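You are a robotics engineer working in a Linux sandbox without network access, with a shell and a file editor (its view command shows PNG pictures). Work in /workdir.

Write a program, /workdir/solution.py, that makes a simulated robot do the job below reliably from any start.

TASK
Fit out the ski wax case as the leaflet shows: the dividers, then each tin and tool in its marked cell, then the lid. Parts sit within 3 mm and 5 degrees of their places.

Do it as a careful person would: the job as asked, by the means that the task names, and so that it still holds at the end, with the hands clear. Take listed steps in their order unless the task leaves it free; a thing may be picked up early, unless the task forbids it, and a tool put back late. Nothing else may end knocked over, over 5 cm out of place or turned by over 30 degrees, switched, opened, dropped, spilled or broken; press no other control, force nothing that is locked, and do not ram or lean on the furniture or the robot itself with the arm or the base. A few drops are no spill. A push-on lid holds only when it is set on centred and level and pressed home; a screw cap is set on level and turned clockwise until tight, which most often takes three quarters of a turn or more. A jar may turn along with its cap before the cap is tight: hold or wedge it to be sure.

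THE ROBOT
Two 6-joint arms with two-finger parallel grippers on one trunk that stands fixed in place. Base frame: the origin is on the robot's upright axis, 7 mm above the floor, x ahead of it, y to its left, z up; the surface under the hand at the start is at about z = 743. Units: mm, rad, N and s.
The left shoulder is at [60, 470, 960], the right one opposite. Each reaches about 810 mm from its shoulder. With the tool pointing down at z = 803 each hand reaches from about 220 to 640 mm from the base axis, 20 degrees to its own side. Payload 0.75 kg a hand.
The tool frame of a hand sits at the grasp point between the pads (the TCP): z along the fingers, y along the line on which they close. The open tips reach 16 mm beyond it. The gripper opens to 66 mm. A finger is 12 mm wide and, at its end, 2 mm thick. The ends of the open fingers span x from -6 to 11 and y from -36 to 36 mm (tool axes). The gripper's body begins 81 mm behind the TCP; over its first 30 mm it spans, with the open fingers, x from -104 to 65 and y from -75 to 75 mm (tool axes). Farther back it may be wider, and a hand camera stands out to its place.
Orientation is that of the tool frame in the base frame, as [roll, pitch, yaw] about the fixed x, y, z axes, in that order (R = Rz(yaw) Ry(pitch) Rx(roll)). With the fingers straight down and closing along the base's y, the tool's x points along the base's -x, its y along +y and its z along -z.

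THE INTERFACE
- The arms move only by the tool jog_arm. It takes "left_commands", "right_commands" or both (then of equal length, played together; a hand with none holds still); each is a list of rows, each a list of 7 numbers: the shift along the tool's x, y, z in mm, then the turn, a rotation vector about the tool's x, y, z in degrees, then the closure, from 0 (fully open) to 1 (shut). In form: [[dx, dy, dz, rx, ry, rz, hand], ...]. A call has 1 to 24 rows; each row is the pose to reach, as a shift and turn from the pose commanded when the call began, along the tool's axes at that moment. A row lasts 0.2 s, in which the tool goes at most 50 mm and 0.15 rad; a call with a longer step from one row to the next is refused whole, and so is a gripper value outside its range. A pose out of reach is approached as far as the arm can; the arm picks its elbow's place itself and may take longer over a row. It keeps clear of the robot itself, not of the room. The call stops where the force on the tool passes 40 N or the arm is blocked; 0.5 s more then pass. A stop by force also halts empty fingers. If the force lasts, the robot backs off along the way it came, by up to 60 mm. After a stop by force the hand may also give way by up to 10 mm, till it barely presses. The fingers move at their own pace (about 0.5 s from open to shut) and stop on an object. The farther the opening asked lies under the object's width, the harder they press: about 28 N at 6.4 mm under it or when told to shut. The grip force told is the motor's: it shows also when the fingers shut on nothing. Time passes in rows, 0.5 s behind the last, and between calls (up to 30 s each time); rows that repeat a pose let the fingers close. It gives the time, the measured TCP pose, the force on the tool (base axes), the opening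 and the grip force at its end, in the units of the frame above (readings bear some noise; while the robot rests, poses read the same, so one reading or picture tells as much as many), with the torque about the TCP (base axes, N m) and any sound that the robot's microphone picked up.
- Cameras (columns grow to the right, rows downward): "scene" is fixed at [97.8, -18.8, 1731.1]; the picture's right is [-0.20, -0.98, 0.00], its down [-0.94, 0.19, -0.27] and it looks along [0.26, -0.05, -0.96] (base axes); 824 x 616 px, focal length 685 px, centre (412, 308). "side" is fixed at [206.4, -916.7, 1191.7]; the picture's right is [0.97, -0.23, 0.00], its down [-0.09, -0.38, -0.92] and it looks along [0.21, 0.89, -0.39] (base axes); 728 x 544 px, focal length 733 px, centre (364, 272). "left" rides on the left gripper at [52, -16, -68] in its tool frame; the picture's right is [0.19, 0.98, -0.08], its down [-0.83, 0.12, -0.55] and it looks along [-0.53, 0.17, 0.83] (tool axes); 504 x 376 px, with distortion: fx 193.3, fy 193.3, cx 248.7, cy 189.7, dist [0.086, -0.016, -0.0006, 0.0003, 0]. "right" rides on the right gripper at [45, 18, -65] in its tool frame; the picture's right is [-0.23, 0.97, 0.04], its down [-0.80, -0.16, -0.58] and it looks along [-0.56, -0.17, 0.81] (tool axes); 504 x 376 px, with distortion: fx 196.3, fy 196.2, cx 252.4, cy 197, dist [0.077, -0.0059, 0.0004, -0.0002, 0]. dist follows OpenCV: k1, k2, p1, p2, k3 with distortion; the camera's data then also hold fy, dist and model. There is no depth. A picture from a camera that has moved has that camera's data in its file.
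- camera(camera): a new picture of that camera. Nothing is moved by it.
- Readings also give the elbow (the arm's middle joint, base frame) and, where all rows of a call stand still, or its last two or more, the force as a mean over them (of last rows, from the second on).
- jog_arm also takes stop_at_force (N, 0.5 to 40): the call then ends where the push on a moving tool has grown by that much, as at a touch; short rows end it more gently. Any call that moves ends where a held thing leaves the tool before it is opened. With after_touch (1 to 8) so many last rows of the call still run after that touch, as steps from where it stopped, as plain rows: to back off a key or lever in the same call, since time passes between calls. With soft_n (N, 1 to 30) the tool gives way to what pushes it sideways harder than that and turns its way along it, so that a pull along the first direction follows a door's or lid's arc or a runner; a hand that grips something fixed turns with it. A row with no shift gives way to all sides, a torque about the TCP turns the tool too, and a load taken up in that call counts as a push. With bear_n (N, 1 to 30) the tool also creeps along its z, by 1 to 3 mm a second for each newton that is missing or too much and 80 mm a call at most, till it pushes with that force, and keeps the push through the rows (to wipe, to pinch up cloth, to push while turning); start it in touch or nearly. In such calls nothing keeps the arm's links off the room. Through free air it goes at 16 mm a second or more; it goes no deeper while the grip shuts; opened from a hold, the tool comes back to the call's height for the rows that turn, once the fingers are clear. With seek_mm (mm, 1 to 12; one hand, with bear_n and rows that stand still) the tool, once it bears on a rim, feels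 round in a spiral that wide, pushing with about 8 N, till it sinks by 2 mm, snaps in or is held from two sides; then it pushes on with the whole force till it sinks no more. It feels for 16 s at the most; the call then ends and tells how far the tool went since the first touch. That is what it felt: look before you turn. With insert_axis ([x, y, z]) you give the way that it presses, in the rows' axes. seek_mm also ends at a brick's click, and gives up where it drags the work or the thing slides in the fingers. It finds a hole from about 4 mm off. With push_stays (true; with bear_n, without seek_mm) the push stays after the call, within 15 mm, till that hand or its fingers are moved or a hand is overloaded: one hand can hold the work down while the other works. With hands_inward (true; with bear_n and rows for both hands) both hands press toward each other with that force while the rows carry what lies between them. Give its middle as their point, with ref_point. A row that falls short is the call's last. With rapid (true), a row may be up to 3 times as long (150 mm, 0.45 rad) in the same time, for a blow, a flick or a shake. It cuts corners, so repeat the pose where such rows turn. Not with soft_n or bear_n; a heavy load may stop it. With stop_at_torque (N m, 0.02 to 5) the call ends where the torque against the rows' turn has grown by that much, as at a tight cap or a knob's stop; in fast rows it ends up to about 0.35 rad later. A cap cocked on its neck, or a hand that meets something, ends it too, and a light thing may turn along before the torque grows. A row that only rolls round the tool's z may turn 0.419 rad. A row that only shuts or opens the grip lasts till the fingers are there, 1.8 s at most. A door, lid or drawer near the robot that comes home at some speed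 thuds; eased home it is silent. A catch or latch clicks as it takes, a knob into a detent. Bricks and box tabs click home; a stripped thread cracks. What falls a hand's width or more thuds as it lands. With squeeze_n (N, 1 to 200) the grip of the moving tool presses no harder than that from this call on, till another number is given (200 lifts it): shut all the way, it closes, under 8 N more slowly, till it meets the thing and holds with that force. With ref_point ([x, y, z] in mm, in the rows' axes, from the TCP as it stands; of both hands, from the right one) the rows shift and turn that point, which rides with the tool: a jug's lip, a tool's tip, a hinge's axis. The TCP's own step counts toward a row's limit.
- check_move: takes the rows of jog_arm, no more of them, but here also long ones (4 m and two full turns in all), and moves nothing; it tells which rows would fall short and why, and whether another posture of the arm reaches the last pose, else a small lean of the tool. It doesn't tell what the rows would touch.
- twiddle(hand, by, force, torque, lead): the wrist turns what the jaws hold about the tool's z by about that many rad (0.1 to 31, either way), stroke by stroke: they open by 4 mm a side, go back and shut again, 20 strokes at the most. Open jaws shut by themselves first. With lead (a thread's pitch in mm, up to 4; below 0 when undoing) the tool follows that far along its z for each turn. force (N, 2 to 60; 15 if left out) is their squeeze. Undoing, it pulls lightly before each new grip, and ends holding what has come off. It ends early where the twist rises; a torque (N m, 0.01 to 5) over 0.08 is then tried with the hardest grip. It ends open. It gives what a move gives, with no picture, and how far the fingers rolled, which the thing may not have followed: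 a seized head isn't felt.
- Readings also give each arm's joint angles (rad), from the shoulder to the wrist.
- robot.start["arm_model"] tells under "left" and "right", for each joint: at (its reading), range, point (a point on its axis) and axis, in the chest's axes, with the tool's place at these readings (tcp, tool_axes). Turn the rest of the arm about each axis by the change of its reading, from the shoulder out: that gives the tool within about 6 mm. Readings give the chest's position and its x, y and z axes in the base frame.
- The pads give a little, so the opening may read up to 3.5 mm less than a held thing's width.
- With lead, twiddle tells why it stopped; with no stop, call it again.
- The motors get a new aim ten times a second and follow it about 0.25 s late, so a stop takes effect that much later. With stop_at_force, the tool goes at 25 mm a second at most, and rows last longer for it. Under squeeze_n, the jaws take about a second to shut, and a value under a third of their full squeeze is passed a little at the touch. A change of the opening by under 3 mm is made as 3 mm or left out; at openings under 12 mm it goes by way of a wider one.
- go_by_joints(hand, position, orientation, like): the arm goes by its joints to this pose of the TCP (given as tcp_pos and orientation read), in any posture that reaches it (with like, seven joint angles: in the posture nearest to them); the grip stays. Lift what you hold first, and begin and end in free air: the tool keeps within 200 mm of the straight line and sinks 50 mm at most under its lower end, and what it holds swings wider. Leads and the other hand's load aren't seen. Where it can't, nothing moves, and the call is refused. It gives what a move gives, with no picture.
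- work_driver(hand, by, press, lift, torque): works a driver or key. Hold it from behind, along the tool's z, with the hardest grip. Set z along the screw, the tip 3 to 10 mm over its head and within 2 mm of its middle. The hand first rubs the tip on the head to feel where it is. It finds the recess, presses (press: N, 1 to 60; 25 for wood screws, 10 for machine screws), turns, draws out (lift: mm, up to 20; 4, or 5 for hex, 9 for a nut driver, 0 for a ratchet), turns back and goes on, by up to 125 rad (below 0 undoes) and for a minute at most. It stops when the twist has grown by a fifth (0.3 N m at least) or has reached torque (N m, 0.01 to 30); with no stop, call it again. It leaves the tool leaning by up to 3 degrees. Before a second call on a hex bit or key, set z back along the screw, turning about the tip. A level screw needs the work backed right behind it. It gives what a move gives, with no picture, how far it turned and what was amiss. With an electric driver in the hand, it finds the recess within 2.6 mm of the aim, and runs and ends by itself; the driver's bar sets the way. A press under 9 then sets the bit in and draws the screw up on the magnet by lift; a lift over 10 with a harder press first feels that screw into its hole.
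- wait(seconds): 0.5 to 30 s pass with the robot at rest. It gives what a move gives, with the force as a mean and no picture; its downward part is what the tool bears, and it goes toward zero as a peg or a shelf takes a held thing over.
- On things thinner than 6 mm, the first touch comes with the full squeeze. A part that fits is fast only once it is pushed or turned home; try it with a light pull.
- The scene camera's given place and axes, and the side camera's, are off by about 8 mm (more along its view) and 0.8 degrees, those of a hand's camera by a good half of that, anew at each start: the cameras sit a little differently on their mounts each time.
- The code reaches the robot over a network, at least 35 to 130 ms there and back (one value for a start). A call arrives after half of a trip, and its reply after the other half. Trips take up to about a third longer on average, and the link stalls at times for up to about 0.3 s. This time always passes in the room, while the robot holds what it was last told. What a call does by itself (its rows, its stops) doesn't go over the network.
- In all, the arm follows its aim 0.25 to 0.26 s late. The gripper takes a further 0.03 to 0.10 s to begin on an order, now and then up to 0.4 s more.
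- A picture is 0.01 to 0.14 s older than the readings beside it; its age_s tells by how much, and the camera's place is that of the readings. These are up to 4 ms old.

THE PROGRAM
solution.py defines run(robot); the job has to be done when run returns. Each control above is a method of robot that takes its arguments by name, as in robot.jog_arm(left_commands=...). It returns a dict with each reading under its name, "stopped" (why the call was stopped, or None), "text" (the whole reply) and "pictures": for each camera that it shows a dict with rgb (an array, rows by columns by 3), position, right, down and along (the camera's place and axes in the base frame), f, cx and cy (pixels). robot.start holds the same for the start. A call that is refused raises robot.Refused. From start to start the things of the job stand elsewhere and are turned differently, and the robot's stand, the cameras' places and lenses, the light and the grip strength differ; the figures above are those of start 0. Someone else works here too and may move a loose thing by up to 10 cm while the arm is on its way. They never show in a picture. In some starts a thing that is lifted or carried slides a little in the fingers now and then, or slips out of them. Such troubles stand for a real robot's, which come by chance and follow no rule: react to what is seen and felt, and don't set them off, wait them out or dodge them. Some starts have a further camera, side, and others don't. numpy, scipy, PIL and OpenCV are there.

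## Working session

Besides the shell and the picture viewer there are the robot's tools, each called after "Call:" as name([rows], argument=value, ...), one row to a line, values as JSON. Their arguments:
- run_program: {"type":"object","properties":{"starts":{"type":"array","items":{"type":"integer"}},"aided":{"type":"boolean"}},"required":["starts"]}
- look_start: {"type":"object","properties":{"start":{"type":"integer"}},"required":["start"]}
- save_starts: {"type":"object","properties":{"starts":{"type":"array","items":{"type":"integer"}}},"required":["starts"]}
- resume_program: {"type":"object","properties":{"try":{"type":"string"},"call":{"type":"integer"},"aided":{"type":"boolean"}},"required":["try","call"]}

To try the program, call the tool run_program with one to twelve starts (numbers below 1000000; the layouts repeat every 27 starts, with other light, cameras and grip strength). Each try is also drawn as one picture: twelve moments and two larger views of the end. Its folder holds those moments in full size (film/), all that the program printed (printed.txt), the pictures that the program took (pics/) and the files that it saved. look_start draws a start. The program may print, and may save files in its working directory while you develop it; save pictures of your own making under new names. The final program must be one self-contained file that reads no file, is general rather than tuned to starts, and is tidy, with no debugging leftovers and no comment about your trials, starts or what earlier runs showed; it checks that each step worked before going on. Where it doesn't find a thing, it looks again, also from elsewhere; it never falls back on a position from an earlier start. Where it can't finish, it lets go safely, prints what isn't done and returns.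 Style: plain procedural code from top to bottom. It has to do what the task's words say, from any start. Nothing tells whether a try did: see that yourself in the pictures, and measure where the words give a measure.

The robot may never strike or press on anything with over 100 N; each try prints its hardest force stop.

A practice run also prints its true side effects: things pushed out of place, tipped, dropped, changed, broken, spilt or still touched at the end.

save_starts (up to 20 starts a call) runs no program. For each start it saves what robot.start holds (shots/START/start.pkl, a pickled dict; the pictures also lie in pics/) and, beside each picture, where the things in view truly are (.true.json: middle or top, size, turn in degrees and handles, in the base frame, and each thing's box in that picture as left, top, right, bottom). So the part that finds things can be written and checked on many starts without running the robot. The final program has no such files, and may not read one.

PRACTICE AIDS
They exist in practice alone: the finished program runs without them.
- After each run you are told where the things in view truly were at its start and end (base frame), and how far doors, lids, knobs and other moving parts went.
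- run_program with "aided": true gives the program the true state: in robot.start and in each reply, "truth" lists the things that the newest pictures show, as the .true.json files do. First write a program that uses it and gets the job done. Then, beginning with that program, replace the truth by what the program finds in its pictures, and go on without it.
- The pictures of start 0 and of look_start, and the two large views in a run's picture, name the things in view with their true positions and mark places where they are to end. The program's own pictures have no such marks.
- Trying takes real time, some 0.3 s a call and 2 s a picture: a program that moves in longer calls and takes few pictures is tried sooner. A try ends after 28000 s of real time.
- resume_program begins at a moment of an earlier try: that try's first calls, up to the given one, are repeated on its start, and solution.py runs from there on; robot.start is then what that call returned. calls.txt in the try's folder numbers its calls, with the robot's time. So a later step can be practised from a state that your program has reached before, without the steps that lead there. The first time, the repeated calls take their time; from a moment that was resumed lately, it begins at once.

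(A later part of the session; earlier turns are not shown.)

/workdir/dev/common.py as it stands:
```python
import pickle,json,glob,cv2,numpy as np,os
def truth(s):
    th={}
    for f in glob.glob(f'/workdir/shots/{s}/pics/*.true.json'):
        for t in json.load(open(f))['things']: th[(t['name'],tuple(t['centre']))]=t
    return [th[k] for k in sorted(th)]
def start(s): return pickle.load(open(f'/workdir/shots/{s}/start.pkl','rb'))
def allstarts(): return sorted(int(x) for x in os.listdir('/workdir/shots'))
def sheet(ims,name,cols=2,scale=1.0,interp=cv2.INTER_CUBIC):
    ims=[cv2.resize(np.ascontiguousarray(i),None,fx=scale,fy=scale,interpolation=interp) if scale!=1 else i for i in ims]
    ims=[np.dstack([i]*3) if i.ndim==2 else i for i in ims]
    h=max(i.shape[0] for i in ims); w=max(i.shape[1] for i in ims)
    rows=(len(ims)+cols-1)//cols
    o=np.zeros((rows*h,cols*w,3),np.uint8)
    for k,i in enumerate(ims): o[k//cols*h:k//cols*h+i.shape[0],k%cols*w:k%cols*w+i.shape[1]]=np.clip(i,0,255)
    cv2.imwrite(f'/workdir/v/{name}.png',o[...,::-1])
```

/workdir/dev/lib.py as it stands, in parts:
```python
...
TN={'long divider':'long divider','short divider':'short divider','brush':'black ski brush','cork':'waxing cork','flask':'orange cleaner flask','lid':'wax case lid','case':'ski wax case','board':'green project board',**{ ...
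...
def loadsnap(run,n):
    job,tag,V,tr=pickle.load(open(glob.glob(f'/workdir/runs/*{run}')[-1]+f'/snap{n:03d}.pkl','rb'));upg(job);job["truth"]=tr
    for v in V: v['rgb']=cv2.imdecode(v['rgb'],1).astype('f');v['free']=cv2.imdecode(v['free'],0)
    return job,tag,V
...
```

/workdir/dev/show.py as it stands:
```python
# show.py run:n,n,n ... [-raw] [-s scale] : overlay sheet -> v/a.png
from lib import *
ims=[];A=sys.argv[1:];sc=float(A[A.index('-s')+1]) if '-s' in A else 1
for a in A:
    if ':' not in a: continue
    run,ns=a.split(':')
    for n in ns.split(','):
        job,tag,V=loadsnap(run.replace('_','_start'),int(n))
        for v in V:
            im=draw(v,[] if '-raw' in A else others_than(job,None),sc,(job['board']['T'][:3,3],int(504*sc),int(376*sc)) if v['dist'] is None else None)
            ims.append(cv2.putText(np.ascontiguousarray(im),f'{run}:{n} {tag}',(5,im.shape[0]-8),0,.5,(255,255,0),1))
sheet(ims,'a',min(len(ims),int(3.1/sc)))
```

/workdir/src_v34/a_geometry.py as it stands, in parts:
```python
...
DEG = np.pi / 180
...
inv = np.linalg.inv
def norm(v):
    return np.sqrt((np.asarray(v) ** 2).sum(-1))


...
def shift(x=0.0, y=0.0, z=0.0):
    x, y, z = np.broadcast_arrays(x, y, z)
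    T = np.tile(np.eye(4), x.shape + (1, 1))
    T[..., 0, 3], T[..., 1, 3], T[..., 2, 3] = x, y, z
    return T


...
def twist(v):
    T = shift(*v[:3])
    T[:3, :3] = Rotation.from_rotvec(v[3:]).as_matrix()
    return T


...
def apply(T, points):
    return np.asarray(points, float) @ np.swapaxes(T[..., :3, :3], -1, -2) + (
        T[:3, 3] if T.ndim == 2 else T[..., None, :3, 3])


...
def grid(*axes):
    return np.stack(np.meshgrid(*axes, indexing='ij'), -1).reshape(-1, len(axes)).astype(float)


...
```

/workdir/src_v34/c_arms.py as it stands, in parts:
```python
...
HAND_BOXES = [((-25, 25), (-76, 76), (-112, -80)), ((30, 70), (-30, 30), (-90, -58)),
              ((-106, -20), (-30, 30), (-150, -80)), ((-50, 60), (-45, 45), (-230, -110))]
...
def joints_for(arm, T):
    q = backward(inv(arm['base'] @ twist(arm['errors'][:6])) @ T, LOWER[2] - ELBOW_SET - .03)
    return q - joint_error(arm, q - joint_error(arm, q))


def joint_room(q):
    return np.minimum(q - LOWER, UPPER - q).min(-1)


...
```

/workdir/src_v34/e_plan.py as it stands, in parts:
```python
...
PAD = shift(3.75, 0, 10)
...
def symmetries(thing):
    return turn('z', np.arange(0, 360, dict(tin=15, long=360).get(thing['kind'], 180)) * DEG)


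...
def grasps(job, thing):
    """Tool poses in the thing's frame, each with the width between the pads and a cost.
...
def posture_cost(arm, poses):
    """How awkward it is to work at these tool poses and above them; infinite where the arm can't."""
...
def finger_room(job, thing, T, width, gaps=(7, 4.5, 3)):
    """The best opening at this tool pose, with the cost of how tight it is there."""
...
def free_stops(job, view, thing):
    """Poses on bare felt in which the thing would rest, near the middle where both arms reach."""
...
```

Call:
run_program(starts=[53,55,56,57,58,59,60,61,62,63,64,65], aided=true)

```text
start 53: the program ran to its end; ended at 1270 s after 806 calls; force stops 0; side effects: none; picture: runs/023_start53/film.png
truly, at the start (base frame, mm): long divider middle [358.0, 106.0, 765.0], turned 90.0 degrees; short divider middle [444.0, 105.0, 765.0], turned 90.0 degrees; long divider middle [401.0, 105.0, 765.0], turned 90.0 degrees; short divider middle [486.0, 105.0, 765.0], turned 90.0 degrees; white wax tin middle [691.0, 155.0, 771.0], turned 71.0 degrees; green wax tin middle [596.0, 27.0, 778.0], turned -118.0 degrees; blue wax tin middle [602.0, 75.0, 778.0], turned -146.0 degrees; purple wax tin middle [529.0, 58.0, 778.0], turned -23.0 degrees; red wax tin middle [591.0, 168.0, 778.0], turned -8.0 degrees; yellow wax tin middle [538.0, 170.0, 778.0], turned 46.0 degrees; waxing cork middle [581.0, -66.0, 776.0], turned -90.0 degrees; black ski brush middle [580.0, -170.0, 776.0], turned -90.0 degrees; orange cleaner flask middle [308.0, -209.0, 776.0], turned 121.0 degrees; wax case lid middle [544.0, -364.0, 794.0], turned 128.0 degrees; ski wax case middle [438.0, -117.0, 768.0], turned -90.0 degrees; green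 project board middle [471.0, -118.0, 753.0], turned -90.0 degrees
truly, at the end (base frame, mm): long divider middle [464.0, -118.0, 771.0], turned -90.0 degrees; short divider middle [442.0, -121.0, 771.0], turned 0.0 degrees; long divider middle [420.0, -118.0, 771.0], turned -90.0 degrees; short divider middle [442.0, -78.0, 771.0], turned 0.0 degrees; white wax tin middle [484.0, -56.0, 784.0], turned 93.0 degrees; green wax tin middle [441.0, -56.0, 784.0], turned -145.0 degrees; blue wax tin middle [399.0, -56.0, 784.0], turned -161.0 degrees; purple wax tin middle [484.0, -100.0, 784.0], turned 22.0 degrees; red wax tin middle [441.0, -98.0, 784.0], turned -144.0 degrees; yellow wax tin middle [398.0, -98.0, 784.0], turned 18.0 degrees; waxing cork middle [484.0, -161.0, 782.0], turned -90.0 degrees; black ski brush middle [400.0, -160.0, 782.0], turned 89.0 degrees; orange cleaner flask middle [442.0, -160.0, 784.0], turned 89.0 degrees; wax case lid middle [442.0, -118.0, 800.0], turned 90.0 degrees
The case is fitted out and closed.

start 55: the program ran to its end; ended at 1195 s after 769 calls; force stops 0; side effects: none; picture: runs/023_start55/film.png
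truly, at the start (base frame, mm): long divider middle [258.0, 112.0, 762.0], turned 94.0 degrees; short divider middle [341.0, 117.0, 762.0], turned 94.0 degrees; long divider middle [317.0, 101.0, 762.0], turned 88.0 degrees; short divider middle [390.0, 129.0, 763.0], turned 86.0 degrees; white wax tin middle [495.0, 106.0, 775.0], turned 161.0 degrees; green wax tin middle [636.0, 172.0, 767.0], turned 51.0 degrees; blue wax tin middle [449.0, 182.0, 775.0], turned -104.0 degrees; purple wax tin middle [485.0, 44.0, 775.0], turned 34.0 degrees; red wax tin middle [440.0, 101.0, 775.0], turned -134.0 degrees; yellow wax tin middle [417.0, 55.0, 775.0], turned -15.0 degrees; waxing cork middle [486.0, -41.0, 773.0], turned -86.0 degrees; black ski brush middle [492.0, -143.0, 773.0], turned -86.0 degrees; orange cleaner flask middle [279.0, -330.0, 775.0], turned 175.0 degrees; wax case lid middle [442.0, -308.0, 790.0], turned 91.0 degrees; ski wax case middle [350.0, -101.0, 764.0], turned -86.0 degrees; green project board middle [383.0, -99.0, 750.0], turned -86.0 degrees
truly, at the end (base frame, mm): long divider middle [372.0, -101.0, 767.0], turned -87.0 degrees; short divider middle [349.0, -63.0, 767.0], turned 3.0 degrees; long divider middle [330.0, -103.0, 767.0], turned -87.0 degrees; short divider middle [352.0, -104.0, 767.0], turned 3.0 degrees; white wax tin middle [390.0, -39.0, 780.0], turned 116.0 degrees; green wax tin middle [346.0, -41.0, 780.0], turned 38.0 degrees; blue wax tin middle [306.0, -44.0, 780.0], turned -89.0 degrees; purple wax tin middle [391.0, -80.0, 780.0], turned 7.0 degrees; red wax tin middle [351.0, -85.0, 780.0], turned -91.0 degrees; yellow wax tin middle [307.0, -85.0, 780.0], turned 0.0 degrees; waxing cork middle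 [396.0, -140.0, 778.0], turned -86.0 degrees; black ski brush middle [312.0, -146.0, 778.0], turned -86.0 degrees; orange cleaner flask middle [353.0, -144.0, 781.0], turned 94.0 degrees; wax case lid middle [352.0, -102.0, 796.0], turned 93.0 degrees
The case is fitted out and closed.

start 56: the program ran to its end; ended at 958 s after 643 calls; force stops 0; side effects: none; picture: runs/023_start56/film.png
truly, at the start (base frame, mm): long divider middle [308.0, 192.0, 772.0], turned 92.0 degrees; short divider middle [395.0, 195.0, 772.0], turned 92.0 degrees; long divider middle [339.0, 201.0, 772.0], turned 91.0 degrees; short divider middle [438.0, 197.0, 772.0], turned 92.0 degrees; white wax tin middle [485.0, 175.0, 786.0], turned -48.0 degrees; green wax tin middle [526.0, 125.0, 786.0], turned -162.0 degrees; blue wax tin middle [555.0, 259.0, 786.0], turned -87.0 degrees; purple wax tin middle [542.0, 195.0, 786.0], turned -72.0 degrees; red wax tin middle [467.0, 258.0, 786.0], turned -45.0 degrees; yellow wax tin middle [644.0, 277.0, 778.0], turned 14.0 degrees; waxing cork middle [541.0, 28.0, 784.0], turned -88.0 degrees; black ski brush middle [545.0, -78.0, 784.0], turned -88.0 degrees; orange cleaner flask middle [287.0, -83.0, 786.0], turned -101.0 degrees; wax case lid middle [467.0, -255.0, 802.0], turned 85.0 degrees; ski wax case middle [399.0, -31.0, 775.0], turned -88.0 degrees; green project board middle [433.0, -29.0, 760.0], turned -88.0 degrees
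truly, at the end (base frame, mm): long divider middle [420.0, -31.0, 778.0], turned -88.0 degrees; short divider middle [397.0, 9.0, 778.0], turned -178.0 degrees; long divider middle [377.0, -32.0, 778.0], turned -88.0 degrees; short divider middle [399.0, -34.0, 778.0], turned -178.0 degrees; white wax tin middle [439.0, 32.0, 791.0], turned -63.0 degrees; green wax tin middle [396.0, 30.0, 791.0], turned -162.0 degrees; blue wax tin middle [353.0, 29.0, 791.0], turned -58.0 degrees; purple wax tin middle [440.0, -10.0, 791.0], turned -123.0 degrees; red wax tin middle [398.0, -13.0, 791.0], turned -59.0 degrees; yellow wax tin middle [354.0, -15.0, 791.0], turned 76.0 degrees; waxing cork middle [443.0, -73.0, 790.0], turned -88.0 degrees; black ski brush middle [356.0, -75.0, 790.0], turned -88.0 degrees; orange cleaner flask middle [399.0, -75.0, 792.0], turned -88.0 degrees; wax case lid middle [399.0, -32.0, 808.0], turned 92.0 degrees
The case is fitted out and closed.

start 57: the program ran to its end; ended at 1288 s after 865 calls; force stops 0; side effects: none; picture: runs/023_start57/film.png
truly, at the start (base frame, mm): long divider middle [310.0, 138.0, 761.0], turned 92.0 degrees; short divider middle [394.0, 140.0, 761.0], turned 92.0 degrees; long divider middle [352.0, 139.0, 761.0], turned 92.0 degrees; short divider middle [417.0, 149.0, 761.0], turned 91.0 degrees; white wax tin middle [688.0, 178.0, 766.0], turned -30.0 degrees; green wax tin middle [486.0, 198.0, 774.0], turned -178.0 degrees; blue wax tin middle [548.0, 187.0, 774.0], turned -112.0 degrees; purple wax tin middle [542.0, 117.0, 774.0], turned -4.0 degrees; red wax tin middle [518.0, 67.0, 774.0], turned 85.0 degrees; yellow wax tin middle [480.0, 125.0, 774.0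], turned 150.0 degrees; waxing cork middle [534.0, -22.0, 772.0], turned -88.0 degrees; black ski brush middle [538.0, -125.0, 772.0], turned -88.0 degrees; orange cleaner flask middle [306.0, -299.0, 774.0], turned -5.0 degrees; wax case lid middle [470.0, -299.0, 789.0], turned -170.0 degrees; ski wax case middle [397.0, -78.0, 763.0], turned -88.0 degrees; green project board middle [429.0, -77.0, 749.0], turned -88.0 degrees
truly, at the end (base frame, mm): long divider middle [376.0, -78.0, 766.0], turned -87.0 degrees; short divider middle [397.0, -79.0, 766.0], turned 3.0 degrees; long divider middle [418.0, -76.0, 766.0], turned -87.0 degrees; short divider middle [395.0, -37.0, 766.0], turned 3.0 degrees; white wax tin middle [436.0, -14.0, 779.0], turned -103.0 degrees; green wax tin middle [392.0, -15.0, 779.0], turned -175.0 degrees; blue wax tin middle [351.0, -18.0, 779.0], turned -113.0 degrees; purple wax tin middle [438.0, -56.0, 779.0], turned -29.0 degrees; red wax tin middle [395.0, -58.0, 779.0], turned 87.0 degrees; yellow wax tin middle [354.0, -60.0, 779.0], turned 150.0 degrees; waxing cork middle [440.0, -116.0, 777.0], turned -86.0 degrees; black ski brush middle [357.0, -121.0, 777.0], turned 92.0 degrees; orange cleaner flask middle [398.0, -119.0, 780.0], turned -87.0 degrees; wax case lid middle [396.0, -76.0, 795.0], turned -87.0 degrees
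The case is fitted out and closed.

start 58: the program ran to its end; ended at 1031 s after 646 calls; force stops 0; side effects: none; picture: runs/023_start58/film.png
truly, at the start (base frame, mm): long divider middle [281.0, 78.0, 761.0], turned 83.0 degrees; short divider middle [354.0, 69.0, 761.0], turned 80.0 degrees; long divider middle [311.0, 77.0, 761.0], turned 80.0 degrees; short divider middle [398.0, 61.0, 761.0], turned 80.0 degrees; white wax tin middle [505.0, 41.0, 774.0], turned -99.0 degrees; green wax tin middle [514.0, 88.0, 774.0], turned 167.0 degrees; blue wax tin middle [585.0, 46.0, 767.0], turned -1.0 degrees; purple wax tin middle [446.0, -31.0, 774.0], turned 112.0 degrees; red wax tin middle [495.0, -18.0, 774.0], turned -81.0 degrees; yellow wax tin middle [448.0, 34.0, 774.0], turned 108.0 degrees; waxing cork middle [463.0, -131.0, 772.0], turned -100.0 degrees; black ski brush middle [444.0, -237.0, 772.0], turned -100.0 degrees; orange cleaner flask middle [213.0, -390.0, 775.0], turned -103.0 degrees; wax case lid middle [331.0, -395.0, 791.0], turned 92.0 degrees; ski wax case middle [308.0, -158.0, 764.0], turned -100.0 degrees; green project board middle [342.0, -164.0, 748.0], turned -100.0 degrees
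truly, at the end (base frame, mm): long divider middle [288.0, -152.0, 767.0], turned -100.0 degrees; short divider middle [309.0, -159.0, 767.0], turned -10.0 degrees; long divider middle [331.0, -160.0, 767.0], turned -100.0 degrees; short divider middle [317.0, -116.0, 767.0], turned 170.0 degrees; white wax tin middle [364.0, -101.0, 780.0], turned -67.0 degrees; green wax tin middle [321.0, -95.0, 780.0], turned 156.0 degrees; blue wax tin middle [277.0, -86.0, 780.0], turned -21.0 degrees; purple wax tin middle [355.0, -146.0, 780.0], turned 125.0 degrees; red wax tin middle [313.0, -138.0, 780.0], turned -111.0 degrees; yellow wax tin middle [270.0, -130.0, 780.0], turned 77.0 degrees; waxing cork middle [345.0, -208.0, 778.0], turned -100.0 degrees; black ski brush middle [258.0, -193.0, 778.0], turned -101.0 degrees; orange cleaner flask middle [301.0, -200.0, 781.0], turned -100.0 degrees; wax case lid middle [309.0, -157.0, 797.0], turned 80.0 degrees
The case is fitted out and closed.

start 59: the program ran to its end; ended at 970 s after 588 calls; force stops 0; side effects: none; picture: runs/023_start59/film.png
truly, at the start (base frame, mm): long divider middle [334.0, 104.0, 769.0], turned 80.0 degrees; short divider middle [418.0, 89.0, 768.0], turned 64.0 degrees; long divider middle [359.0, 108.0, 769.0], turned 81.0 degrees; short divider middle [460.0, 81.0, 768.0], turned 80.0 degrees; white wax tin middle [625.0, 67.0, 774.0], turned -108.0 degrees; green wax tin middle [561.0, 22.0, 782.0], turned -43.0 degrees; blue wax tin middle [553.0, 111.0, 782.0], turned -170.0 degrees; purple wax tin middle [687.0, 68.0, 774.0], turned 119.0 degrees; red wax tin middle [496.0, 27.0, 782.0], turned 125.0 degrees; yellow wax tin middle [533.0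, 66.0, 782.0], turned -114.0 degrees; waxing cork middle [524.0, -104.0, 780.0], turned -100.0 degrees; black ski brush middle [506.0, -207.0, 780.0], turned -100.0 degrees; orange cleaner flask middle [257.0, -368.0, 782.0], turned -46.0 degrees; wax case lid middle [387.0, -362.0, 798.0], turned 94.0 degrees; ski wax case middle [374.0, -131.0, 771.0], turned -100.0 degrees; green project board middle [407.0, -137.0, 757.0], turned -100.0 degrees
truly, at the end (base frame, mm): long divider middle [355.0, -125.0, 774.0], turned -100.0 degrees; short divider middle [383.0, -89.0, 774.0], turned 169.0 degrees; long divider middle [397.0, -133.0, 774.0], turned -100.0 degrees; short divider middle [375.0, -132.0, 774.0], turned -10.0 degrees; white wax tin middle [429.0, -76.0, 788.0], turned -126.0 degrees; green wax tin middle [386.0, -68.0, 788.0], turned -61.0 degrees; blue wax tin middle [344.0, -62.0, 788.0], turned -156.0 degrees; purple wax tin middle [687.0, 68.0, 774.0], turned 119.0 degrees; red wax tin middle [379.0, -112.0, 788.0], turned 171.0 degrees; yellow wax tin middle [336.0, -103.0, 788.0], turned -129.0 degrees; waxing cork middle [524.0, -104.0, 780.0], turned -100.0 degrees; black ski brush middle [506.0, -207.0, 780.0], turned -100.0 degrees; orange cleaner flask middle [257.0, -368.0, 782.0], turned -45.0 degrees; wax case lid middle [387.0, -362.0, 798.0], turned 94.0 degrees
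Not in place: purple tin, cork, brush, flask, lid.

start 60: the program ran to its end; ended at 1272 s after 798 calls; force stops 0; side effects: none; picture: runs/023_start60/film.png
truly, at the start (base frame, mm): long divider middle [308.0, 102.0, 761.0], turned 83.0 degrees; short divider middle [394.0, 92.0, 761.0], turned 83.0 degrees; long divider middle [351.0, 97.0, 761.0], turned 83.0 degrees; short divider middle [421.0, 99.0, 761.0], turned 76.0 degrees; white wax tin middle [529.0, 31.0, 775.0], turned -159.0 degrees; green wax tin middle [519.0, 147.0, 775.0], turned 55.0 degrees; blue wax tin middle [653.0, 112.0, 767.0], turned -38.0 degrees; purple wax tin middle [497.0, 78.0, 775.0], turned 53.0 degrees; red wax tin middle [464.0, 21.0, 775.0], turned 34.0 degrees; yellow wax tin middle [545.0, 81.0, 775.0], turned 150.0 degrees; waxing cork middle [511.0, -96.0, 773.0], turned -97.0 degrees; black ski brush middle [498.0, -201.0, 773.0], turned -97.0 degrees; orange cleaner flask middle [247.0, -388.0, 775.0], turned -8.0 degrees; wax case lid middle [409.0, -405.0, 791.0], turned -3.0 degrees; ski wax case middle [362.0, -131.0, 764.0], turned -97.0 degrees; green project board middle [395.0, -135.0, 749.0], turned -97.0 degrees
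truly, at the end (base frame, mm): long divider middle [347.0, -119.0, 767.0], turned -97.0 degrees; short divider middle [368.0, -125.0, 767.0], turned -7.0 degrees; long divider middle [390.0, -124.0, 767.0], turned -97.0 degrees; short divider middle [373.0, -81.0, 767.0], turned -7.0 degrees; white wax tin middle [419.0, -66.0, 780.0], turned -145.0 degrees; green wax tin middle [374.0, -59.0, 780.0], turned 51.0 degrees; blue wax tin middle [332.0, -55.0, 780.0], turned -37.0 degrees; purple wax tin middle [413.0, -110.0, 780.0], turned 93.0 degrees; red wax tin middle [369.0, -103.0, 780.0], turned 18.0 degrees; yellow wax tin middle [327.0, -98.0, 780.0], turned 84.0 degrees; waxing cork middle [405.0, -169.0, 779.0], turned 83.0 degrees; black ski brush middle [320.0, -159.0, 779.0], turned -97.0 degrees; orange cleaner flask middle [363.0, -165.0, 781.0], turned -97.0 degrees; wax case lid middle [367.0, -121.0, 797.0], turned 83.0 degrees
The case is fitted out and closed.

start 61: the program ran to its end; ended at 1029 s after 671 calls; force stops 0; side effects: none; picture: runs/023_start61/film.png
truly, at the start (base frame, mm): long divider middle [289.0, 162.0, 773.0], turned 77.0 degrees; short divider middle [373.0, 149.0, 773.0], turned 95.0 degrees; long divider middle [329.0, 145.0, 773.0], turned 95.0 degrees; short divider middle [417.0, 153.0, 773.0], turned 95.0 degrees; white wax tin middle [512.0, 111.0, 787.0], turned -49.0 degrees; green wax tin middle [471.0, 212.0, 787.0], turned -177.0 degrees; blue wax tin middle [631.0, 191.0, 779.0], turned -117.0 degrees; purple wax tin middle [539.0, 154.0, 787.0], turned -169.0 degrees; red wax tin middle [460.0, 67.0, 787.0], turned -150.0 degrees; yellow wax tin middle [452.0, 168.0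, 787.0], turned 150.0 degrees; waxing cork middle [530.0, -16.0, 785.0], turned -85.0 degrees; black ski brush middle [539.0, -124.0, 785.0], turned -85.0 degrees; orange cleaner flask middle [298.0, -262.0, 787.0], turned -103.0 degrees; wax case lid middle [482.0, -345.0, 803.0], turned 64.0 degrees; ski wax case middle [387.0, -82.0, 776.0], turned -85.0 degrees; green project board middle [422.0, -79.0, 761.0], turned -85.0 degrees
truly, at the end (base frame, mm): long divider middle [364.0, -82.0, 779.0], turned -85.0 degrees; short divider middle [383.0, -39.0, 779.0], turned -176.0 degrees; long divider middle [408.0, -79.0, 779.0], turned -85.0 degrees; short divider middle [387.0, -84.0, 779.0], turned -176.0 degrees; white wax tin middle [424.0, -13.0, 793.0], turned -125.0 degrees; green wax tin middle [381.0, -18.0, 793.0], turned -120.0 degrees; blue wax tin middle [338.0, -21.0, 793.0], turned -59.0 degrees; purple wax tin middle [428.0, -58.0, 793.0], turned 161.0 degrees; red wax tin middle [384.0, -63.0, 793.0], turned -147.0 degrees; yellow wax tin middle [340.0, -64.0, 793.0], turned 149.0 degrees; waxing cork middle [433.0, -122.0, 791.0], turned -86.0 degrees; black ski brush middle [346.0, -129.0, 791.0], turned 95.0 degrees; orange cleaner flask middle [389.0, -124.0, 793.0], turned -85.0 degrees; wax case lid middle [388.0, -81.0, 809.0], turned 95.0 degrees
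The case is fitted out and closed.

start 62: the program ran to its end; ended at 1192 s after 756 calls; force stops 0; side effects: none; picture: runs/023_start62/film.png
truly, at the start (base frame, mm): long divider middle [322.0, 21.0, 769.0], turned 86.0 degrees; short divider middle [422.0, 24.0, 769.0], turned 88.0 degrees; long divider middle [348.0, 33.0, 769.0], turned 84.0 degrees; short divider middle [452.0, 13.0, 769.0], turned -94.0 degrees; white wax tin middle [571.0, -69.0, 783.0], turned -47.0 degrees; green wax tin middle [568.0, 52.0, 783.0], turned -65.0 degrees; blue wax tin middle [506.0, -69.0, 783.0], turned -25.0 degrees; purple wax tin middle [689.0, 60.0, 775.0], turned -105.0 degrees; red wax tin middle [483.0, -13.0, 783.0], turned -127.0 degrees; yellow wax tin middle [513.0, 70.0, 783.0], turned 151.0 degrees; waxing cork middle [536.0, -166.0, 781.0], turned -94.0 degrees; black ski brush middle [530.0, -271.0, 781.0], turned -94.0 degrees; orange cleaner flask middle [251.0, -444.0, 782.0], turned -1.0 degrees; wax case lid middle [441.0, -439.0, 799.0], turned -108.0 degrees; ski wax case middle [389.0, -209.0, 772.0], turned -94.0 degrees; green project board middle [423.0, -211.0, 757.0], turned -94.0 degrees
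truly, at the end (base frame, mm): long divider middle [418.0, -205.0, 775.0], turned -94.0 degrees; short divider middle [396.0, -206.0, 775.0], turned -4.0 degrees; long divider middle [374.0, -201.0, 775.0], turned -94.0 degrees; short divider middle [399.0, -163.0, 775.0], turned 176.0 degrees; white wax tin middle [444.0, -145.0, 789.0], turned -62.0 degrees; green wax tin middle [401.0, -141.0, 789.0], turned -98.0 degrees; blue wax tin middle [357.0, -139.0, 789.0], turned -61.0 degrees; purple wax tin middle [440.0, -188.0, 789.0], turned 107.0 degrees; red wax tin middle [396.0, -186.0, 789.0], turned -81.0 degrees; yellow wax tin middle [354.0, -182.0, 789.0], turned 92.0 degrees; waxing cork middle [435.0, -251.0, 787.0], turned -94.0 degrees; black ski brush middle [350.0, -243.0, 787.0], turned -95.0 degrees; orange cleaner flask middle [393.0, -246.0, 789.0], turned -94.0 degrees; wax case lid middle [396.0, -203.0, 805.0], turned -94.0 degrees; ski wax case middle [396.0, -203.0, 772.0], turned -94.0 degrees
The case is fitted out and closed.

start 63: the program ran to its end; ended at 1149 s after 723 calls; force stops 0; side effects: none; picture: runs/023_start63/film.png
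truly, at the start (base frame, mm): long divider middle [330.0, 325.0, 762.0], turned 89.0 degrees; short divider middle [419.0, 323.0, 762.0], turned 89.0 degrees; long divider middle [374.0, 324.0, 762.0], turned 89.0 degrees; short divider middle [463.0, 322.0, 762.0], turned 89.0 degrees; white wax tin middle [503.0, 379.0, 776.0], turned 151.0 degrees; green wax tin middle [565.0, 225.0, 776.0], turned 129.0 degrees; blue wax tin middle [663.0, 360.0, 768.0], turned 67.0 degrees; purple wax tin middle [586.0, 352.0, 776.0], turned -80.0 degrees; red wax tin middle [508.0, 330.0, 776.0], turned -110.0 degrees; yellow wax tin middle [498.0, 270.0, 776.0], turned 51.0 degrees; waxing cork middle [558.0, 143.0, 774.0], turned -91.0 degrees; black ski brush middle [555.0, 35.0, 774.0], turned -91.0 degrees; orange cleaner flask middle [308.0, -234.0, 777.0], turned -180.0 degrees; wax case lid middle [463.0, -202.0, 793.0], turned 174.0 degrees; ski wax case middle [409.0, 92.0, 765.0], turned -91.0 degrees; green project board middle [443.0, 91.0, 750.0], turned -91.0 degrees
truly, at the end (base frame, mm): long divider middle [389.0, 90.0, 768.0], turned -91.0 degrees; short divider middle [412.0, 131.0, 768.0], turned 179.0 degrees; long divider middle [433.0, 89.0, 768.0], turned -91.0 degrees; short divider middle [411.0, 86.0, 768.0], turned -1.0 degrees; white wax tin middle [457.0, 152.0, 782.0], turned -178.0 degrees; green wax tin middle [412.0, 153.0, 782.0], turned 145.0 degrees; blue wax tin middle [366.0, 154.0, 782.0], turned 77.0 degrees; purple wax tin middle [455.0, 109.0, 782.0], turned -157.0 degrees; red wax tin middle [412.0, 109.0, 782.0], turned 175.0 degrees; yellow wax tin middle [367.0, 110.0, 782.0], turned -40.0 degrees; waxing cork middle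 [456.0, 45.0, 780.0], turned -91.0 degrees; black ski brush middle [366.0, 46.0, 780.0], turned -92.0 degrees; orange cleaner flask middle [410.0, 43.0, 783.0], turned 90.0 degrees; wax case lid middle [411.0, 89.0, 799.0], turned -91.0 degrees
The case is fitted out and closed.

start 64: the program ran to its end; ended at 1296 s after 799 calls; force stops 0; side effects: none; picture: runs/023_start64/film.png
truly, at the start (base frame, mm): long divider middle [355.0, 47.0, 773.0], turned 83.0 degrees; short divider middle [439.0, 37.0, 773.0], turned 83.0 degrees; long divider middle [397.0, 42.0, 773.0], turned 83.0 degrees; short divider middle [468.0, 41.0, 773.0], turned 80.0 degrees; white wax tin middle [586.0, 40.0, 786.0], turned -107.0 degrees; green wax tin middle [572.0, -29.0, 786.0], turned 89.0 degrees; blue wax tin middle [521.0, 9.0, 786.0], turned -92.0 degrees; purple wax tin middle [536.0, 88.0, 786.0], turned -74.0 degrees; red wax tin middle [656.0, 66.0, 778.0], turned 176.0 degrees; yellow wax tin middle [530.0, -48.0, 786.0], turned -121.0 degrees; waxing cork middle [556.0, -148.0, 784.0], turned -97.0 degrees; black ski brush middle [544.0, -252.0, 784.0], turned -97.0 degrees; orange cleaner flask middle [334.0, -334.0, 786.0], turned -128.0 degrees; wax case lid middle [457.0, -418.0, 802.0], turned -112.0 degrees; ski wax case middle [409.0, -183.0, 775.0], turned -97.0 degrees; green project board middle [441.0, -187.0, 761.0], turned -97.0 degrees
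truly, at the end (base frame, mm): long divider middle [392.0, -178.0, 778.0], turned -97.0 degrees; short divider middle [418.0, -141.0, 778.0], turned -7.0 degrees; long divider middle [434.0, -183.0, 778.0], turned -97.0 degrees; short divider middle [413.0, -183.0, 778.0], turned -7.0 degrees; white wax tin middle [462.0, -125.0, 792.0], turned 165.0 degrees; green wax tin middle [420.0, -121.0, 792.0], turned 139.0 degrees; blue wax tin middle [377.0, -114.0, 792.0], turned -90.0 degrees; purple wax tin middle [457.0, -169.0, 792.0], turned -107.0 degrees; red wax tin middle [415.0, -161.0, 792.0], turned 89.0 degrees; yellow wax tin middle [373.0, -157.0, 792.0], turned -84.0 degrees; waxing cork middle [451.0, -227.0, 790.0], turned 83.0 degrees; black ski brush middle [367.0, -217.0, 790.0], turned -97.0 degrees; orange cleaner flask middle [407.0, -223.0, 792.0], turned -97.0 degrees; wax case lid middle [413.0, -180.0, 808.0], turned -97.0 degrees
The case is fitted out and closed.

start 65: the program ran to its end; ended at 1027 s after 673 calls; force stops 0; side effects: none; picture: runs/023_start65/film.png
truly, at the start (base frame, mm): long divider middle [307.0, 216.0, 778.0], turned 89.0 degrees; short divider middle [387.0, 216.0, 778.0], turned 96.0 degrees; long divider middle [350.0, 215.0, 778.0], turned 89.0 degrees; short divider middle [436.0, 212.0, 778.0], turned 89.0 degrees; white wax tin middle [493.0, 264.0, 791.0], turned 54.0 degrees; green wax tin middle [483.0, 212.0, 791.0], turned 116.0 degrees; blue wax tin middle [548.0, 203.0, 791.0], turned -154.0 degrees; purple wax tin middle [519.0, 129.0, 791.0], turned -126.0 degrees; red wax tin middle [606.0, 279.0, 783.0], turned 149.0 degrees; yellow wax tin middle [474.0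, 157.0, 791.0], turned 140.0 degrees; waxing cork middle [527.0, 38.0, 789.0], turned -91.0 degrees; black ski brush middle [525.0, -67.0, 789.0], turned -91.0 degrees; orange cleaner flask middle [284.0, -277.0, 792.0], turned 149.0 degrees; wax case lid middle [442.0, -268.0, 807.0], turned -1.0 degrees; ski wax case middle [383.0, -11.0, 781.0], turned -91.0 degrees; green project board middle [416.0, -12.0, 766.0], turned -91.0 degrees
truly, at the end (base frame, mm): long divider middle [405.0, -13.0, 783.0], turned -92.0 degrees; short divider middle [385.0, 27.0, 783.0], turned 178.0 degrees; long divider middle [363.0, -12.0, 783.0], turned -92.0 degrees; short divider middle [384.0, -15.0, 783.0], turned 178.0 degrees; white wax tin middle [427.0, 49.0, 797.0], turned 68.0 degrees; green wax tin middle [385.0, 49.0, 797.0], turned 160.0 degrees; blue wax tin middle [343.0, 50.0, 797.0], turned -155.0 degrees; purple wax tin middle [428.0, 5.0, 797.0], turned -140.0 degrees; red wax tin middle [384.0, 6.0, 797.0], turned -176.0 degrees; yellow wax tin middle [341.0, 7.0, 797.0], turned 7.0 degrees; waxing cork middle [426.0, -56.0, 795.0], turned -91.0 degrees; black ski brush middle [341.0, -55.0, 795.0], turned -92.0 degrees; orange cleaner flask middle [383.0, -56.0, 797.0], turned 89.0 degrees; wax case lid middle [383.0, -14.0, 813.0], turned 88.0 degrees
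The case is fitted out and closed.
```

```bash
cd /workdir && python dev/sm.py 023 | sed 's/cal[0-9/.]* //; s/{[^}]*}/^/g'; python dev/score.py 023 | grep -E "TILT|[a-z][23]\.[5-9]|[a-z]3\." | cut -c1-200; tail -22 runs/023_start59/log.txt | cut -c1-150
```

```text
53: lon lon~^~~ lon sho* sho sho* sho^^~^~~ blu whi^ gre?#73 gre pur yel red* red cor bru fla^^ lid^ | 1270s 25min
55: lon~~~ lon lon sho~~~ sho*<stuck>^ sho whi gre blu pur yel red* red cor bru fla lid~~~ | 1195s 25min
56: lon lon sho sho~~ whi gre?#48 gre blu pur red yel cor bru fla lid~ | 957s 20min
57: lon lon^ lon~~~^<GIVEUP> lon* lon~~~ sho^~~~ sho* sho^~ whi gre blu pur red yel^ cor bru fla lid | 1288s 27min
58: lon lon^ lon^ sho sho~ whi gre blu pur red yel cor bru fla lid | 1030s 20min
59: lon lon~^~~~ lon sho~^~~^<GIVEUP> NOPLAN sho sho whi gre^ blu red yel NOPLAN NOPLAN NOPLAN | 967s 20min
60: lon lon lon sho^~~^~ sho^~~^~ whi gre<STOPPED><LOST> gre<STOPPED><LOST> gre blu<STOPPED><LOST> blu pur red yel* yel cor?#117 cor bru fla lid | 1272s 26min
61: lon^~~ lon sho sho* sho whi gre blu pur red yel cor bru fla lid | 1028s 21min
62: lon lon sho^~~~ sho~~~~ whi gre blu red yel* yel pur*(11) pur cor bru fla lid | 1192s 24min
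63: lon lon lon~ sho~~~ sho~~ whi gre blu pur red yel cor bru fla lid~~ | 1148s 23min
64: lon lon^~~ lon^~~ sho~~ sho gre blu whi* whi yel pur* pur red*(11) red cor bru fla lid | 1296s 25min
65: lon lon~ lon~~ sho^~ sho whi gre blu pur red yel cor bru!UNSEATED#106 bru fla lid | 1027s 21min
55 case moves: 2 | | lon1.2 lon0.8 sho1.0 sho0.8 whi1.3 gre3.2 blu1.4 pur2.4 yel2.7 red1.0 cor1.5 bru0.6 fla1.2 lid0.0
57 case moves: 2 | | lon0.1 lon0.1 sho1.0 sho0.8 whi0.9 gre2.8 blu1.6 pur0.7 red1.4 yel1.1 cor1.2 bru0.4 fla1.2 lid1.4
61 case moves: 1 | | lon0.9 lon1.4 sho0.5 sho1.1 whi1.6 gre1.4 blu0.8 pur1.8 red2.5 yel1.4 cor2.6 bru1.2 fla1.9 lid1.4
64 case moves: 2 | | lon1.1 lon1.2 sho0.9 sho0.7 gre2.1 blu2.2 whi1.7 yel1.1 pur2.6 red1.4 cor0.4 bru0.4 fla2.0 lid1.0
65 case moves: 1 | | lon0.5 lon0.9 sho0.4 sho0.9 whi2.9 gre1.2 blu0.2 pur1.0 red0.8 yel0.7 cor1.6 bru1.6 fla0.5 lid1.4
  track_case False 0.60 [1.4 -0.8 0.0 0.0 0.0 -0.1]
  side 0.75 [-0.1 0.1 -2.3 -0.0 -0.1 0.1]
#96 c572 t947 insert yellow tin
  stage -0.50 0 0.89 [-0.1 -0.2 0.9 -0.0 0.1 -0.2] [-2.5 2.6 5.2]
  centre [-0.2 0.1 0.9]
   move None [-0.7 -0.2 1.4] [0.1 0.1 -0.3]
   move None [0.2 0.5 2.0] [0.2 -0.1 -0.1]
  track_case True 0.71 [0.4 -0.0 -0.8 0.0 0.0 0.2]
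  side 0.76 [-0.5 0.1 -1.5 -0.0 -0.1 -0.0]
#97 c579 t954 placed yellow tin True (0.81 0.90) [-0.8 -0.0 -0.0 0.1 -1.4 -0.1] 0.98 0.94
find_case 0.79 [0.1 0.4 0.0 0.0 0.0 -0.0]
#98 c585 t967 survey (0.88 0.71 0.68 0.64 0.63)
PLAN None
find_case 0.79 [0.1 0.4 0.0 0.0 0.0 -0.0]
#99 c586 t967 survey (0.88 0.71 0.71 0.64 0.63)
PLAN None
find_case 0.79 [0.1 0.4 0.0 0.0 0.0 -0.0]
#100 c587 t967 survey (0.89 0.70 0.69 0.64 0.63)
PLAN None
find_case 0.79 [0.1 0.4 0.0 0.0 0.0 -0.0]
#101 c588 t967 survey (0.90 0.70 0.72 0.64 0.63)
END 588 967.10 1250.33 73.14
```

```bash
cd /workdir && for a in "55 green" "55 yellow" "57 green" "65 white" "64 purple"; do set -- $a; grep -B9 "placed $2" runs/023_start$1/log.txt | grep -E "centre|line_up|placed| move" | sed 's/\] \[.*//' | cut -c1-100 | tr -s ' ' | tr '\n' ' '; grep "PLAN ($2" runs/023_start$1/log.txt | tail -1; done; cd dev; cat > t59.py <<'E'
import lib;lib.note=lambda *a:None
from lib import *
job,tag,V=loadsnap('023_start59',98);th=[t for t in job['parts'] if t['name']=='purple tin'][0]
print(th['T'],apply(inv(job['board']['T']),th['T'][:3,3]))
S=free_stops(job,V[0],th);print(len(S))
G,w,gc=grasps(job,th)
for arm in job['arms']:
    tools=(th['T']@symmetries(th))[:,None]@G;c=posture_cost(arm,tools);ok=np.argwhere(c<np.inf);print(arm['name'],len(ok),c.min())
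    print(sorted([(round(c[i,j],1),round(finger_room(job,th,tools[i,j],w[j])[0],1),round(np.arccos(-G[j][2,2])/DEG)) for i,j in ok])[:12])
E
python t59.py 2>&1 | sed 's/np.float64//g' | tail -12; python show.py 023_59:98 -s 1.5 | tail -1
```

```text
 centre [-0.1 -0.7 0.2]  move None [-1.0 -0.1 -0.6  move None [-0.7 -1.3 -0.5 #65 c381 t603 placed green tin True (0.77 0.79) [-0.7 -0.8 -0.1 0.4 -1.4 0.1] 1.53 0.94 PLAN (green tin left 2.52 1 43.13 30.00 0.00 [0.0 0.0 15.8])
 centre [-0.5 -0.1 0.9]  move None [-0.5 0.3 -0.7  move None [-0.4 -0.5 0.8 #89 c489 t775 placed yellow tin True (0.91 0.92) [-1.0 -1.1 0.1 -0.3 -0.9 -0.8] 1.58 0.99 PLAN (yellow tin left 1.24 1 43.13 15.00 0.00 [0.0 0.0 9.8])
 centre [0.5 1.5 0.7]  line_up [-0.5 -0.0 1.0 0.1 0.2 -0.2  line_up [-0.3 -0.2 0.9 -0.2 0.2 -0.2  move None [-0.1 0.4 -0.9  move None [-0.6 0.2 -0.6 #82 c549 t806 placed green tin True (0.71 0.70) [-1.3 0.6 -0.3 0.1 -2.2 -0.4] 2.05 0.91 PLAN (green tin left 0.97 1 43.31 15.00 0.00 [0.0 0.0 10.0])
 centre [0.1 0.5 0.4]  move None [0.6 -0.9 1.1  move None [0.0 -0.6 1.7 #50 c319 t487 placed white tin True (0.74 0.73) [-1.8 0.3 1.1 1.1 -0.7 0.3] 1.80 0.97 PLAN (white tin left 0.40 1 44.37 7.50 0.00 [0.0 0.0 10.8])
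 centre [-0.3 -0.5 -0.5]  move None [-1.2 0.9 -0.4  move None [-2.2 -0.8 0.7 #96 c561 t914 placed purple tin True (0.93 0.91) [-2.4 0.3 -0.5 -0.1 1.3 -0.0] 1.97 0.94 PLAN (purple tin right 0.56 1 43.96 7.50 0.00 [0.0 0.0 10.5])
[[ -0.173   0.985  -0.007 666.924]
 [ -0.985  -0.173   0.001  79.312]
 [ -0.      0.007   1.     18.29 ]
 [  0.      0.      0.      1.   ]] [-252.554  243.392   22.141]
16
left 0 inf
[]
right 0 inf
[]
```

View /workdir/v/a.png

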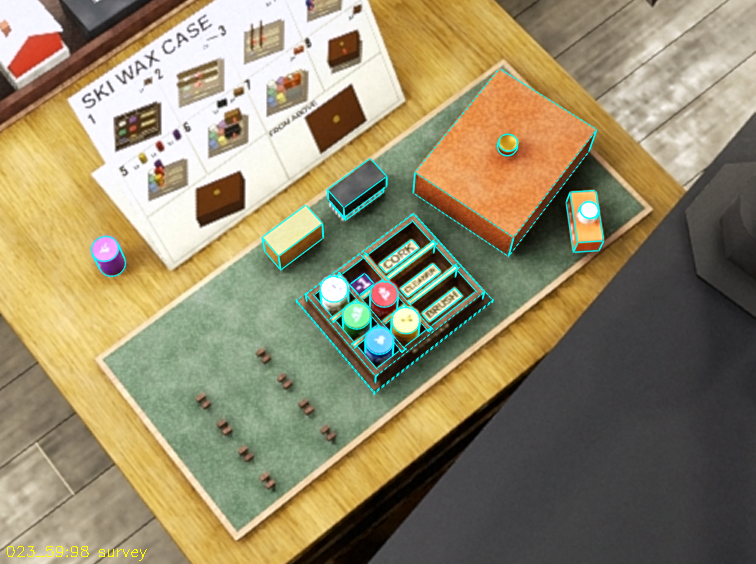

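```bash
cd /workdir/dev; cat > t59.py <<'E'
import lib;lib.note=lambda *a:None
from lib import *
job,tag,V=loadsnap('023_start59',98);th=[t for t in job['parts'] if t['name']=='purple tin'][0]
G,w,gc=grasps(job,th)
arm=job['arms'][0];print(arm['errors'][:12],(arm['base']@twist(arm['errors'][:6]))[:3,3])
tools=(th['T']@symmetries(th))[:,None]@G
q=joints_for(arm,tools);h=joints_for(arm,shift(z=45)@tools);sp=np.minimum(joint_room(q),joint_room(h))
low=apply(tools,np.concatenate([grid(*s) for s in HAND_BOXES]))[...,2].min(-1);sl=np.arccos(-tools[...,2,2])/DEG
print(sorted(set(sl.round().ravel())))
for k in np.argsort(-np.where(sl<70,sp,-9).ravel())[:8]:
    i,j=np.unravel_index(k,sp.shape);print(round(sl[i,j]),(G[j]@PAD)[2,3].round(),low[i,j].round(),q[i,j],h[i,j][[1,2,4]])
import pickle
S=pickle.load(open('/workdir/shots/0/start.pkl','rb'));print([j['range'] for j in S['arm_model']['left']['joints']] if 'joints' in S['arm_model']['left'] else S['arm_model']['left'])
E
python t59.py 2>&1 | sed 's/np.float64//g' | tail -12 | cut -c1-600
```

```text
[-28.497  12.323   0.552   0.007   0.      0.002   0.001   0.007  -0.011  -0.016  -0.014   0.072] [ 31.403 482.323 205.594]
[(0.0), (7.0), (8.0), (15.0), (22.0), (23.0), (30.0), (37.0), (38.0), (45.0), (52.0), (53.0), (60.0), (67.0), (68.0), (75.0), (82.0), (83.0), (90.0), (97.0), (98.0), (105.0), (112.0), (113.0), (120.0), (127.0), (128.0), (135.0), (142.0), (143.0), (150.0)]
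53 17.0 2.0 [-0.607  1.204  0.708  0.414  0.36   2.589] [1.116 0.732 0.421]
53 17.0 2.0 [-0.531  1.205  0.708 -0.394  0.362 -2.724] [1.116 0.731 0.422]
53 11.0 -4.0 [-0.607  1.218  0.701  0.421  0.354  2.581] [1.126 0.731 0.411]
53 11.0 -4.0 [-0.531  1.219  0.7   -0.401  0.356 -2.717] [1.127 0.73  0.413]
53 17.0 23.0 [-0.605  1.221  0.652  0.374  0.396 -0.509] [1.135 0.672 0.459]
53 17.0 23.0 [-0.533  1.222  0.651 -0.352  0.397  0.373] [1.136 0.671 0.46 ]
53 11.0 17.0 [-0.605  1.235  0.645  0.379  0.39  -0.515] [1.146 0.672 0.449]
53 11.0 17.0 [-0.533  1.236  0.644 -0.358  0.391  0.379] [1.146 0.671 0.45 ]
{'at': [0.63652, 0.27524, 0.0, 1.43082, 0.00017, 1.44985, 0.636], 'range': [[-3.05433, 3.05433], [-1.81514, 1.22173], [0.0, 0.0], [0.03491, 3.10669], [-3.05433, 3.05433], [-1.8326, 2.19911], [-3.05433, 3.05433]], 'point': [[60.0, 470.0, -48.1], [60.0, 470.0, 0.0], [60.0, 470.0, 0.0], [171.6, 387.5, 272.5], [331.0, 269.7, 245.6], [410.7, 210.8, 232.1], [409.5, 211.7, 127.3]], 'axis': [[0.0, 0.0, -1.0], [0.5943, 0.8042, 0.0], [0.0, 0.0, 0.0], [0.5943, 0.8042, 0.0], [-0.7969, 0.5889, 0.1349], [0.5943, 0.8042, -0.0002], [0.0116, -0.0083, 0.9999]], 'slides': [False, False, False, False, False, Fals
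```

```bash
cd /workdir/dev; cat > reach1.py <<'E'
import lib;lib.note=lambda *a:None
from lib import *
o=[]
for s in range(27,54):
    for t in truth(s):
        if t['name'] in TN.values() and t['name']!='green project board':
            c=t['centre'];o.append((round(np.hypot(c[0]-60,abs(c[1])-470)),s%27,t['name'].split()[0]))
print(sorted(o)[::-1][:14])
o=[]
for d in sorted(glob.glob('/workdir/runs/02[123]_start*')):
    job,tag,V=loadsnap(d.split('/')[-1],1)
    for th in job['parts'][4:]:
        t=[t for t in job['truth'] if t['name']==TN[th['name']]]
        if t and th['T'] is not None:
            c=t[0]['centre'];r=np.hypot(c[0]-60,abs(c[1])-470)
            if r>700:
                arm=job['arms'][int(c[1]<0)];G,w,gc=grasps(job,th);tools=(th['T']@symmetries(th))[:,None]@G
                sp=np.minimum(joint_room(joints_for(arm,tools)),joint_room(joints_for(arm,shift(z=45)@tools)))
                low=apply(tools,np.concatenate([grid(*s) for s in HAND_BOXES]))[...,2].min(-1)
                o.append('%s %s %d/%d %.3f'%(d[-2:],th['name'][:3],r,norm((th['T']-arm['base']@twist(arm['errors'][:6]))[:2,3]),sp[(low>0)&(tools[...,2,2]<-.34)&(abs(tools[...,2,1])<.6)].max()))
print('; '.join(sorted(set(o))))
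E
python reach1.py | tail
```

```text
[(751, 8, 'purple'), (747, 17, 'black'), (745, 5, 'purple'), (720, 10, 'red'), (713, 25, 'waxing'), (707, 13, 'black'), (705, 26, 'white'), (703, 16, 'black'), (695, 26, 'green'), (694, 5, 'white'), (693, 6, 'blue'), (693, 3, 'white'), (687, 20, 'purple'), (683, 24, 'blue')]Traceback (most recent call last):
  File "/workdir/dev/reach1.py", line 20, in <module>
    o.append('%s %s %d/%d %.3f'%(d[-2:],th['name'][:3],r,norm((th['T']-arm['base']@twist(arm['errors'][:6]))[:2,3]),sp[(low>0)&(tools[...,2,2]<-.34)&(abs(tools[...,2,1])<.6)].max()))
                                                                                                                    ~~~~~~~~~~~~~~~~~~~~~~~~~~~~~~~~~~~~~~~~~~~~~~~~~~~~~~~~~~~~~~^^
    return umr_maximum(a, axis, None, out, keepdims, initial, where)
ValueError: zero-size array to reduction operation maximum which has no identity
```

```bash
cd /workdir/dev; sed -i 's/<.6)\].max()/<.6)].max(initial=-9)/' reach1.py; python reach1.py | tail -1
```

```text
16 bru 702/704 0.232; 32 pur 744/748 0.021; 35 pur 750/742 0.033; 35 pur 750/744 0.019; 44 bru 747/746 0.081; 44 bru 747/747 0.084; 52 cor 712/710 -9.000; 53 whi 705/711 0.131; 53 whi 705/711 0.134; 59 pur 744/752 -0.014; 62 pur 750/745 0.025; 64 red 720/722 0.098
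```

```bash
cd /workdir/dev; cat > lost1.py <<'E'
import glob,pickle,re
from lib import TN
for d in sorted(glob.glob('/workdir/runs/0*_start*')):
    try: L=open(d+'/log.txt').read().split('\n')
    except: continue
    for i,l in enumerate(L):
        if l.startswith('LOST'):
            nm=l[5:l.index('[')].strip() if '[' in l else l[5:].strip();nx=[m for m in L[i:] if m.startswith('#') and 'survey' in m];t=''
            if nx:
                tr=pickle.load(open(d+'/snap%03d.pkl'%int(nx[0].split()[0][1:]),'rb'))[3]
                t=[(x['tilt'],x['centre'][2]) for x in tr or [] if x['name']==TN.get(nm)]
            print(d[14:].replace('start',''),l[5:].replace(' tin',''),t)
E
python lost1.py | tail -30; ls ../runs | wc -l
```

```text
014_0 green [643.8 148.7 96.6] [(0, 770.0)]
015_26 green [595.4 45.6 106.0] [(0, 778.0)]
016_11 blue [528.2 198.5 106.5] [(0, 791.0)]
016_22 green [436.3 215.4 105.3] [(91, 774.0)]
016_22 purple [555.1 166.0 142.9] [(40, 779.0)]
019_22 yellow [334.6 1.6 110.0] [(90, 774.0)]
019_22 brush [474.7 -114.1 104.0] [(0, 781.0)]
022_22 blue [500.6 230.6 90.0] [(0, 782.0)]
022_44 white [526.9 97.3 109.4] [(90, 767.0)]
022_52 brush [430.7 -224.3 98.2] [(0, 784.0)]
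023_60 green [489.3 147.5 94.8] [(0, 775.0)]
023_60 green [483.9 147.1 99.0] [(0, 775.0)]
023_60 blue [622.5 116.0 87.1] [(0, 767.0)]
115
```

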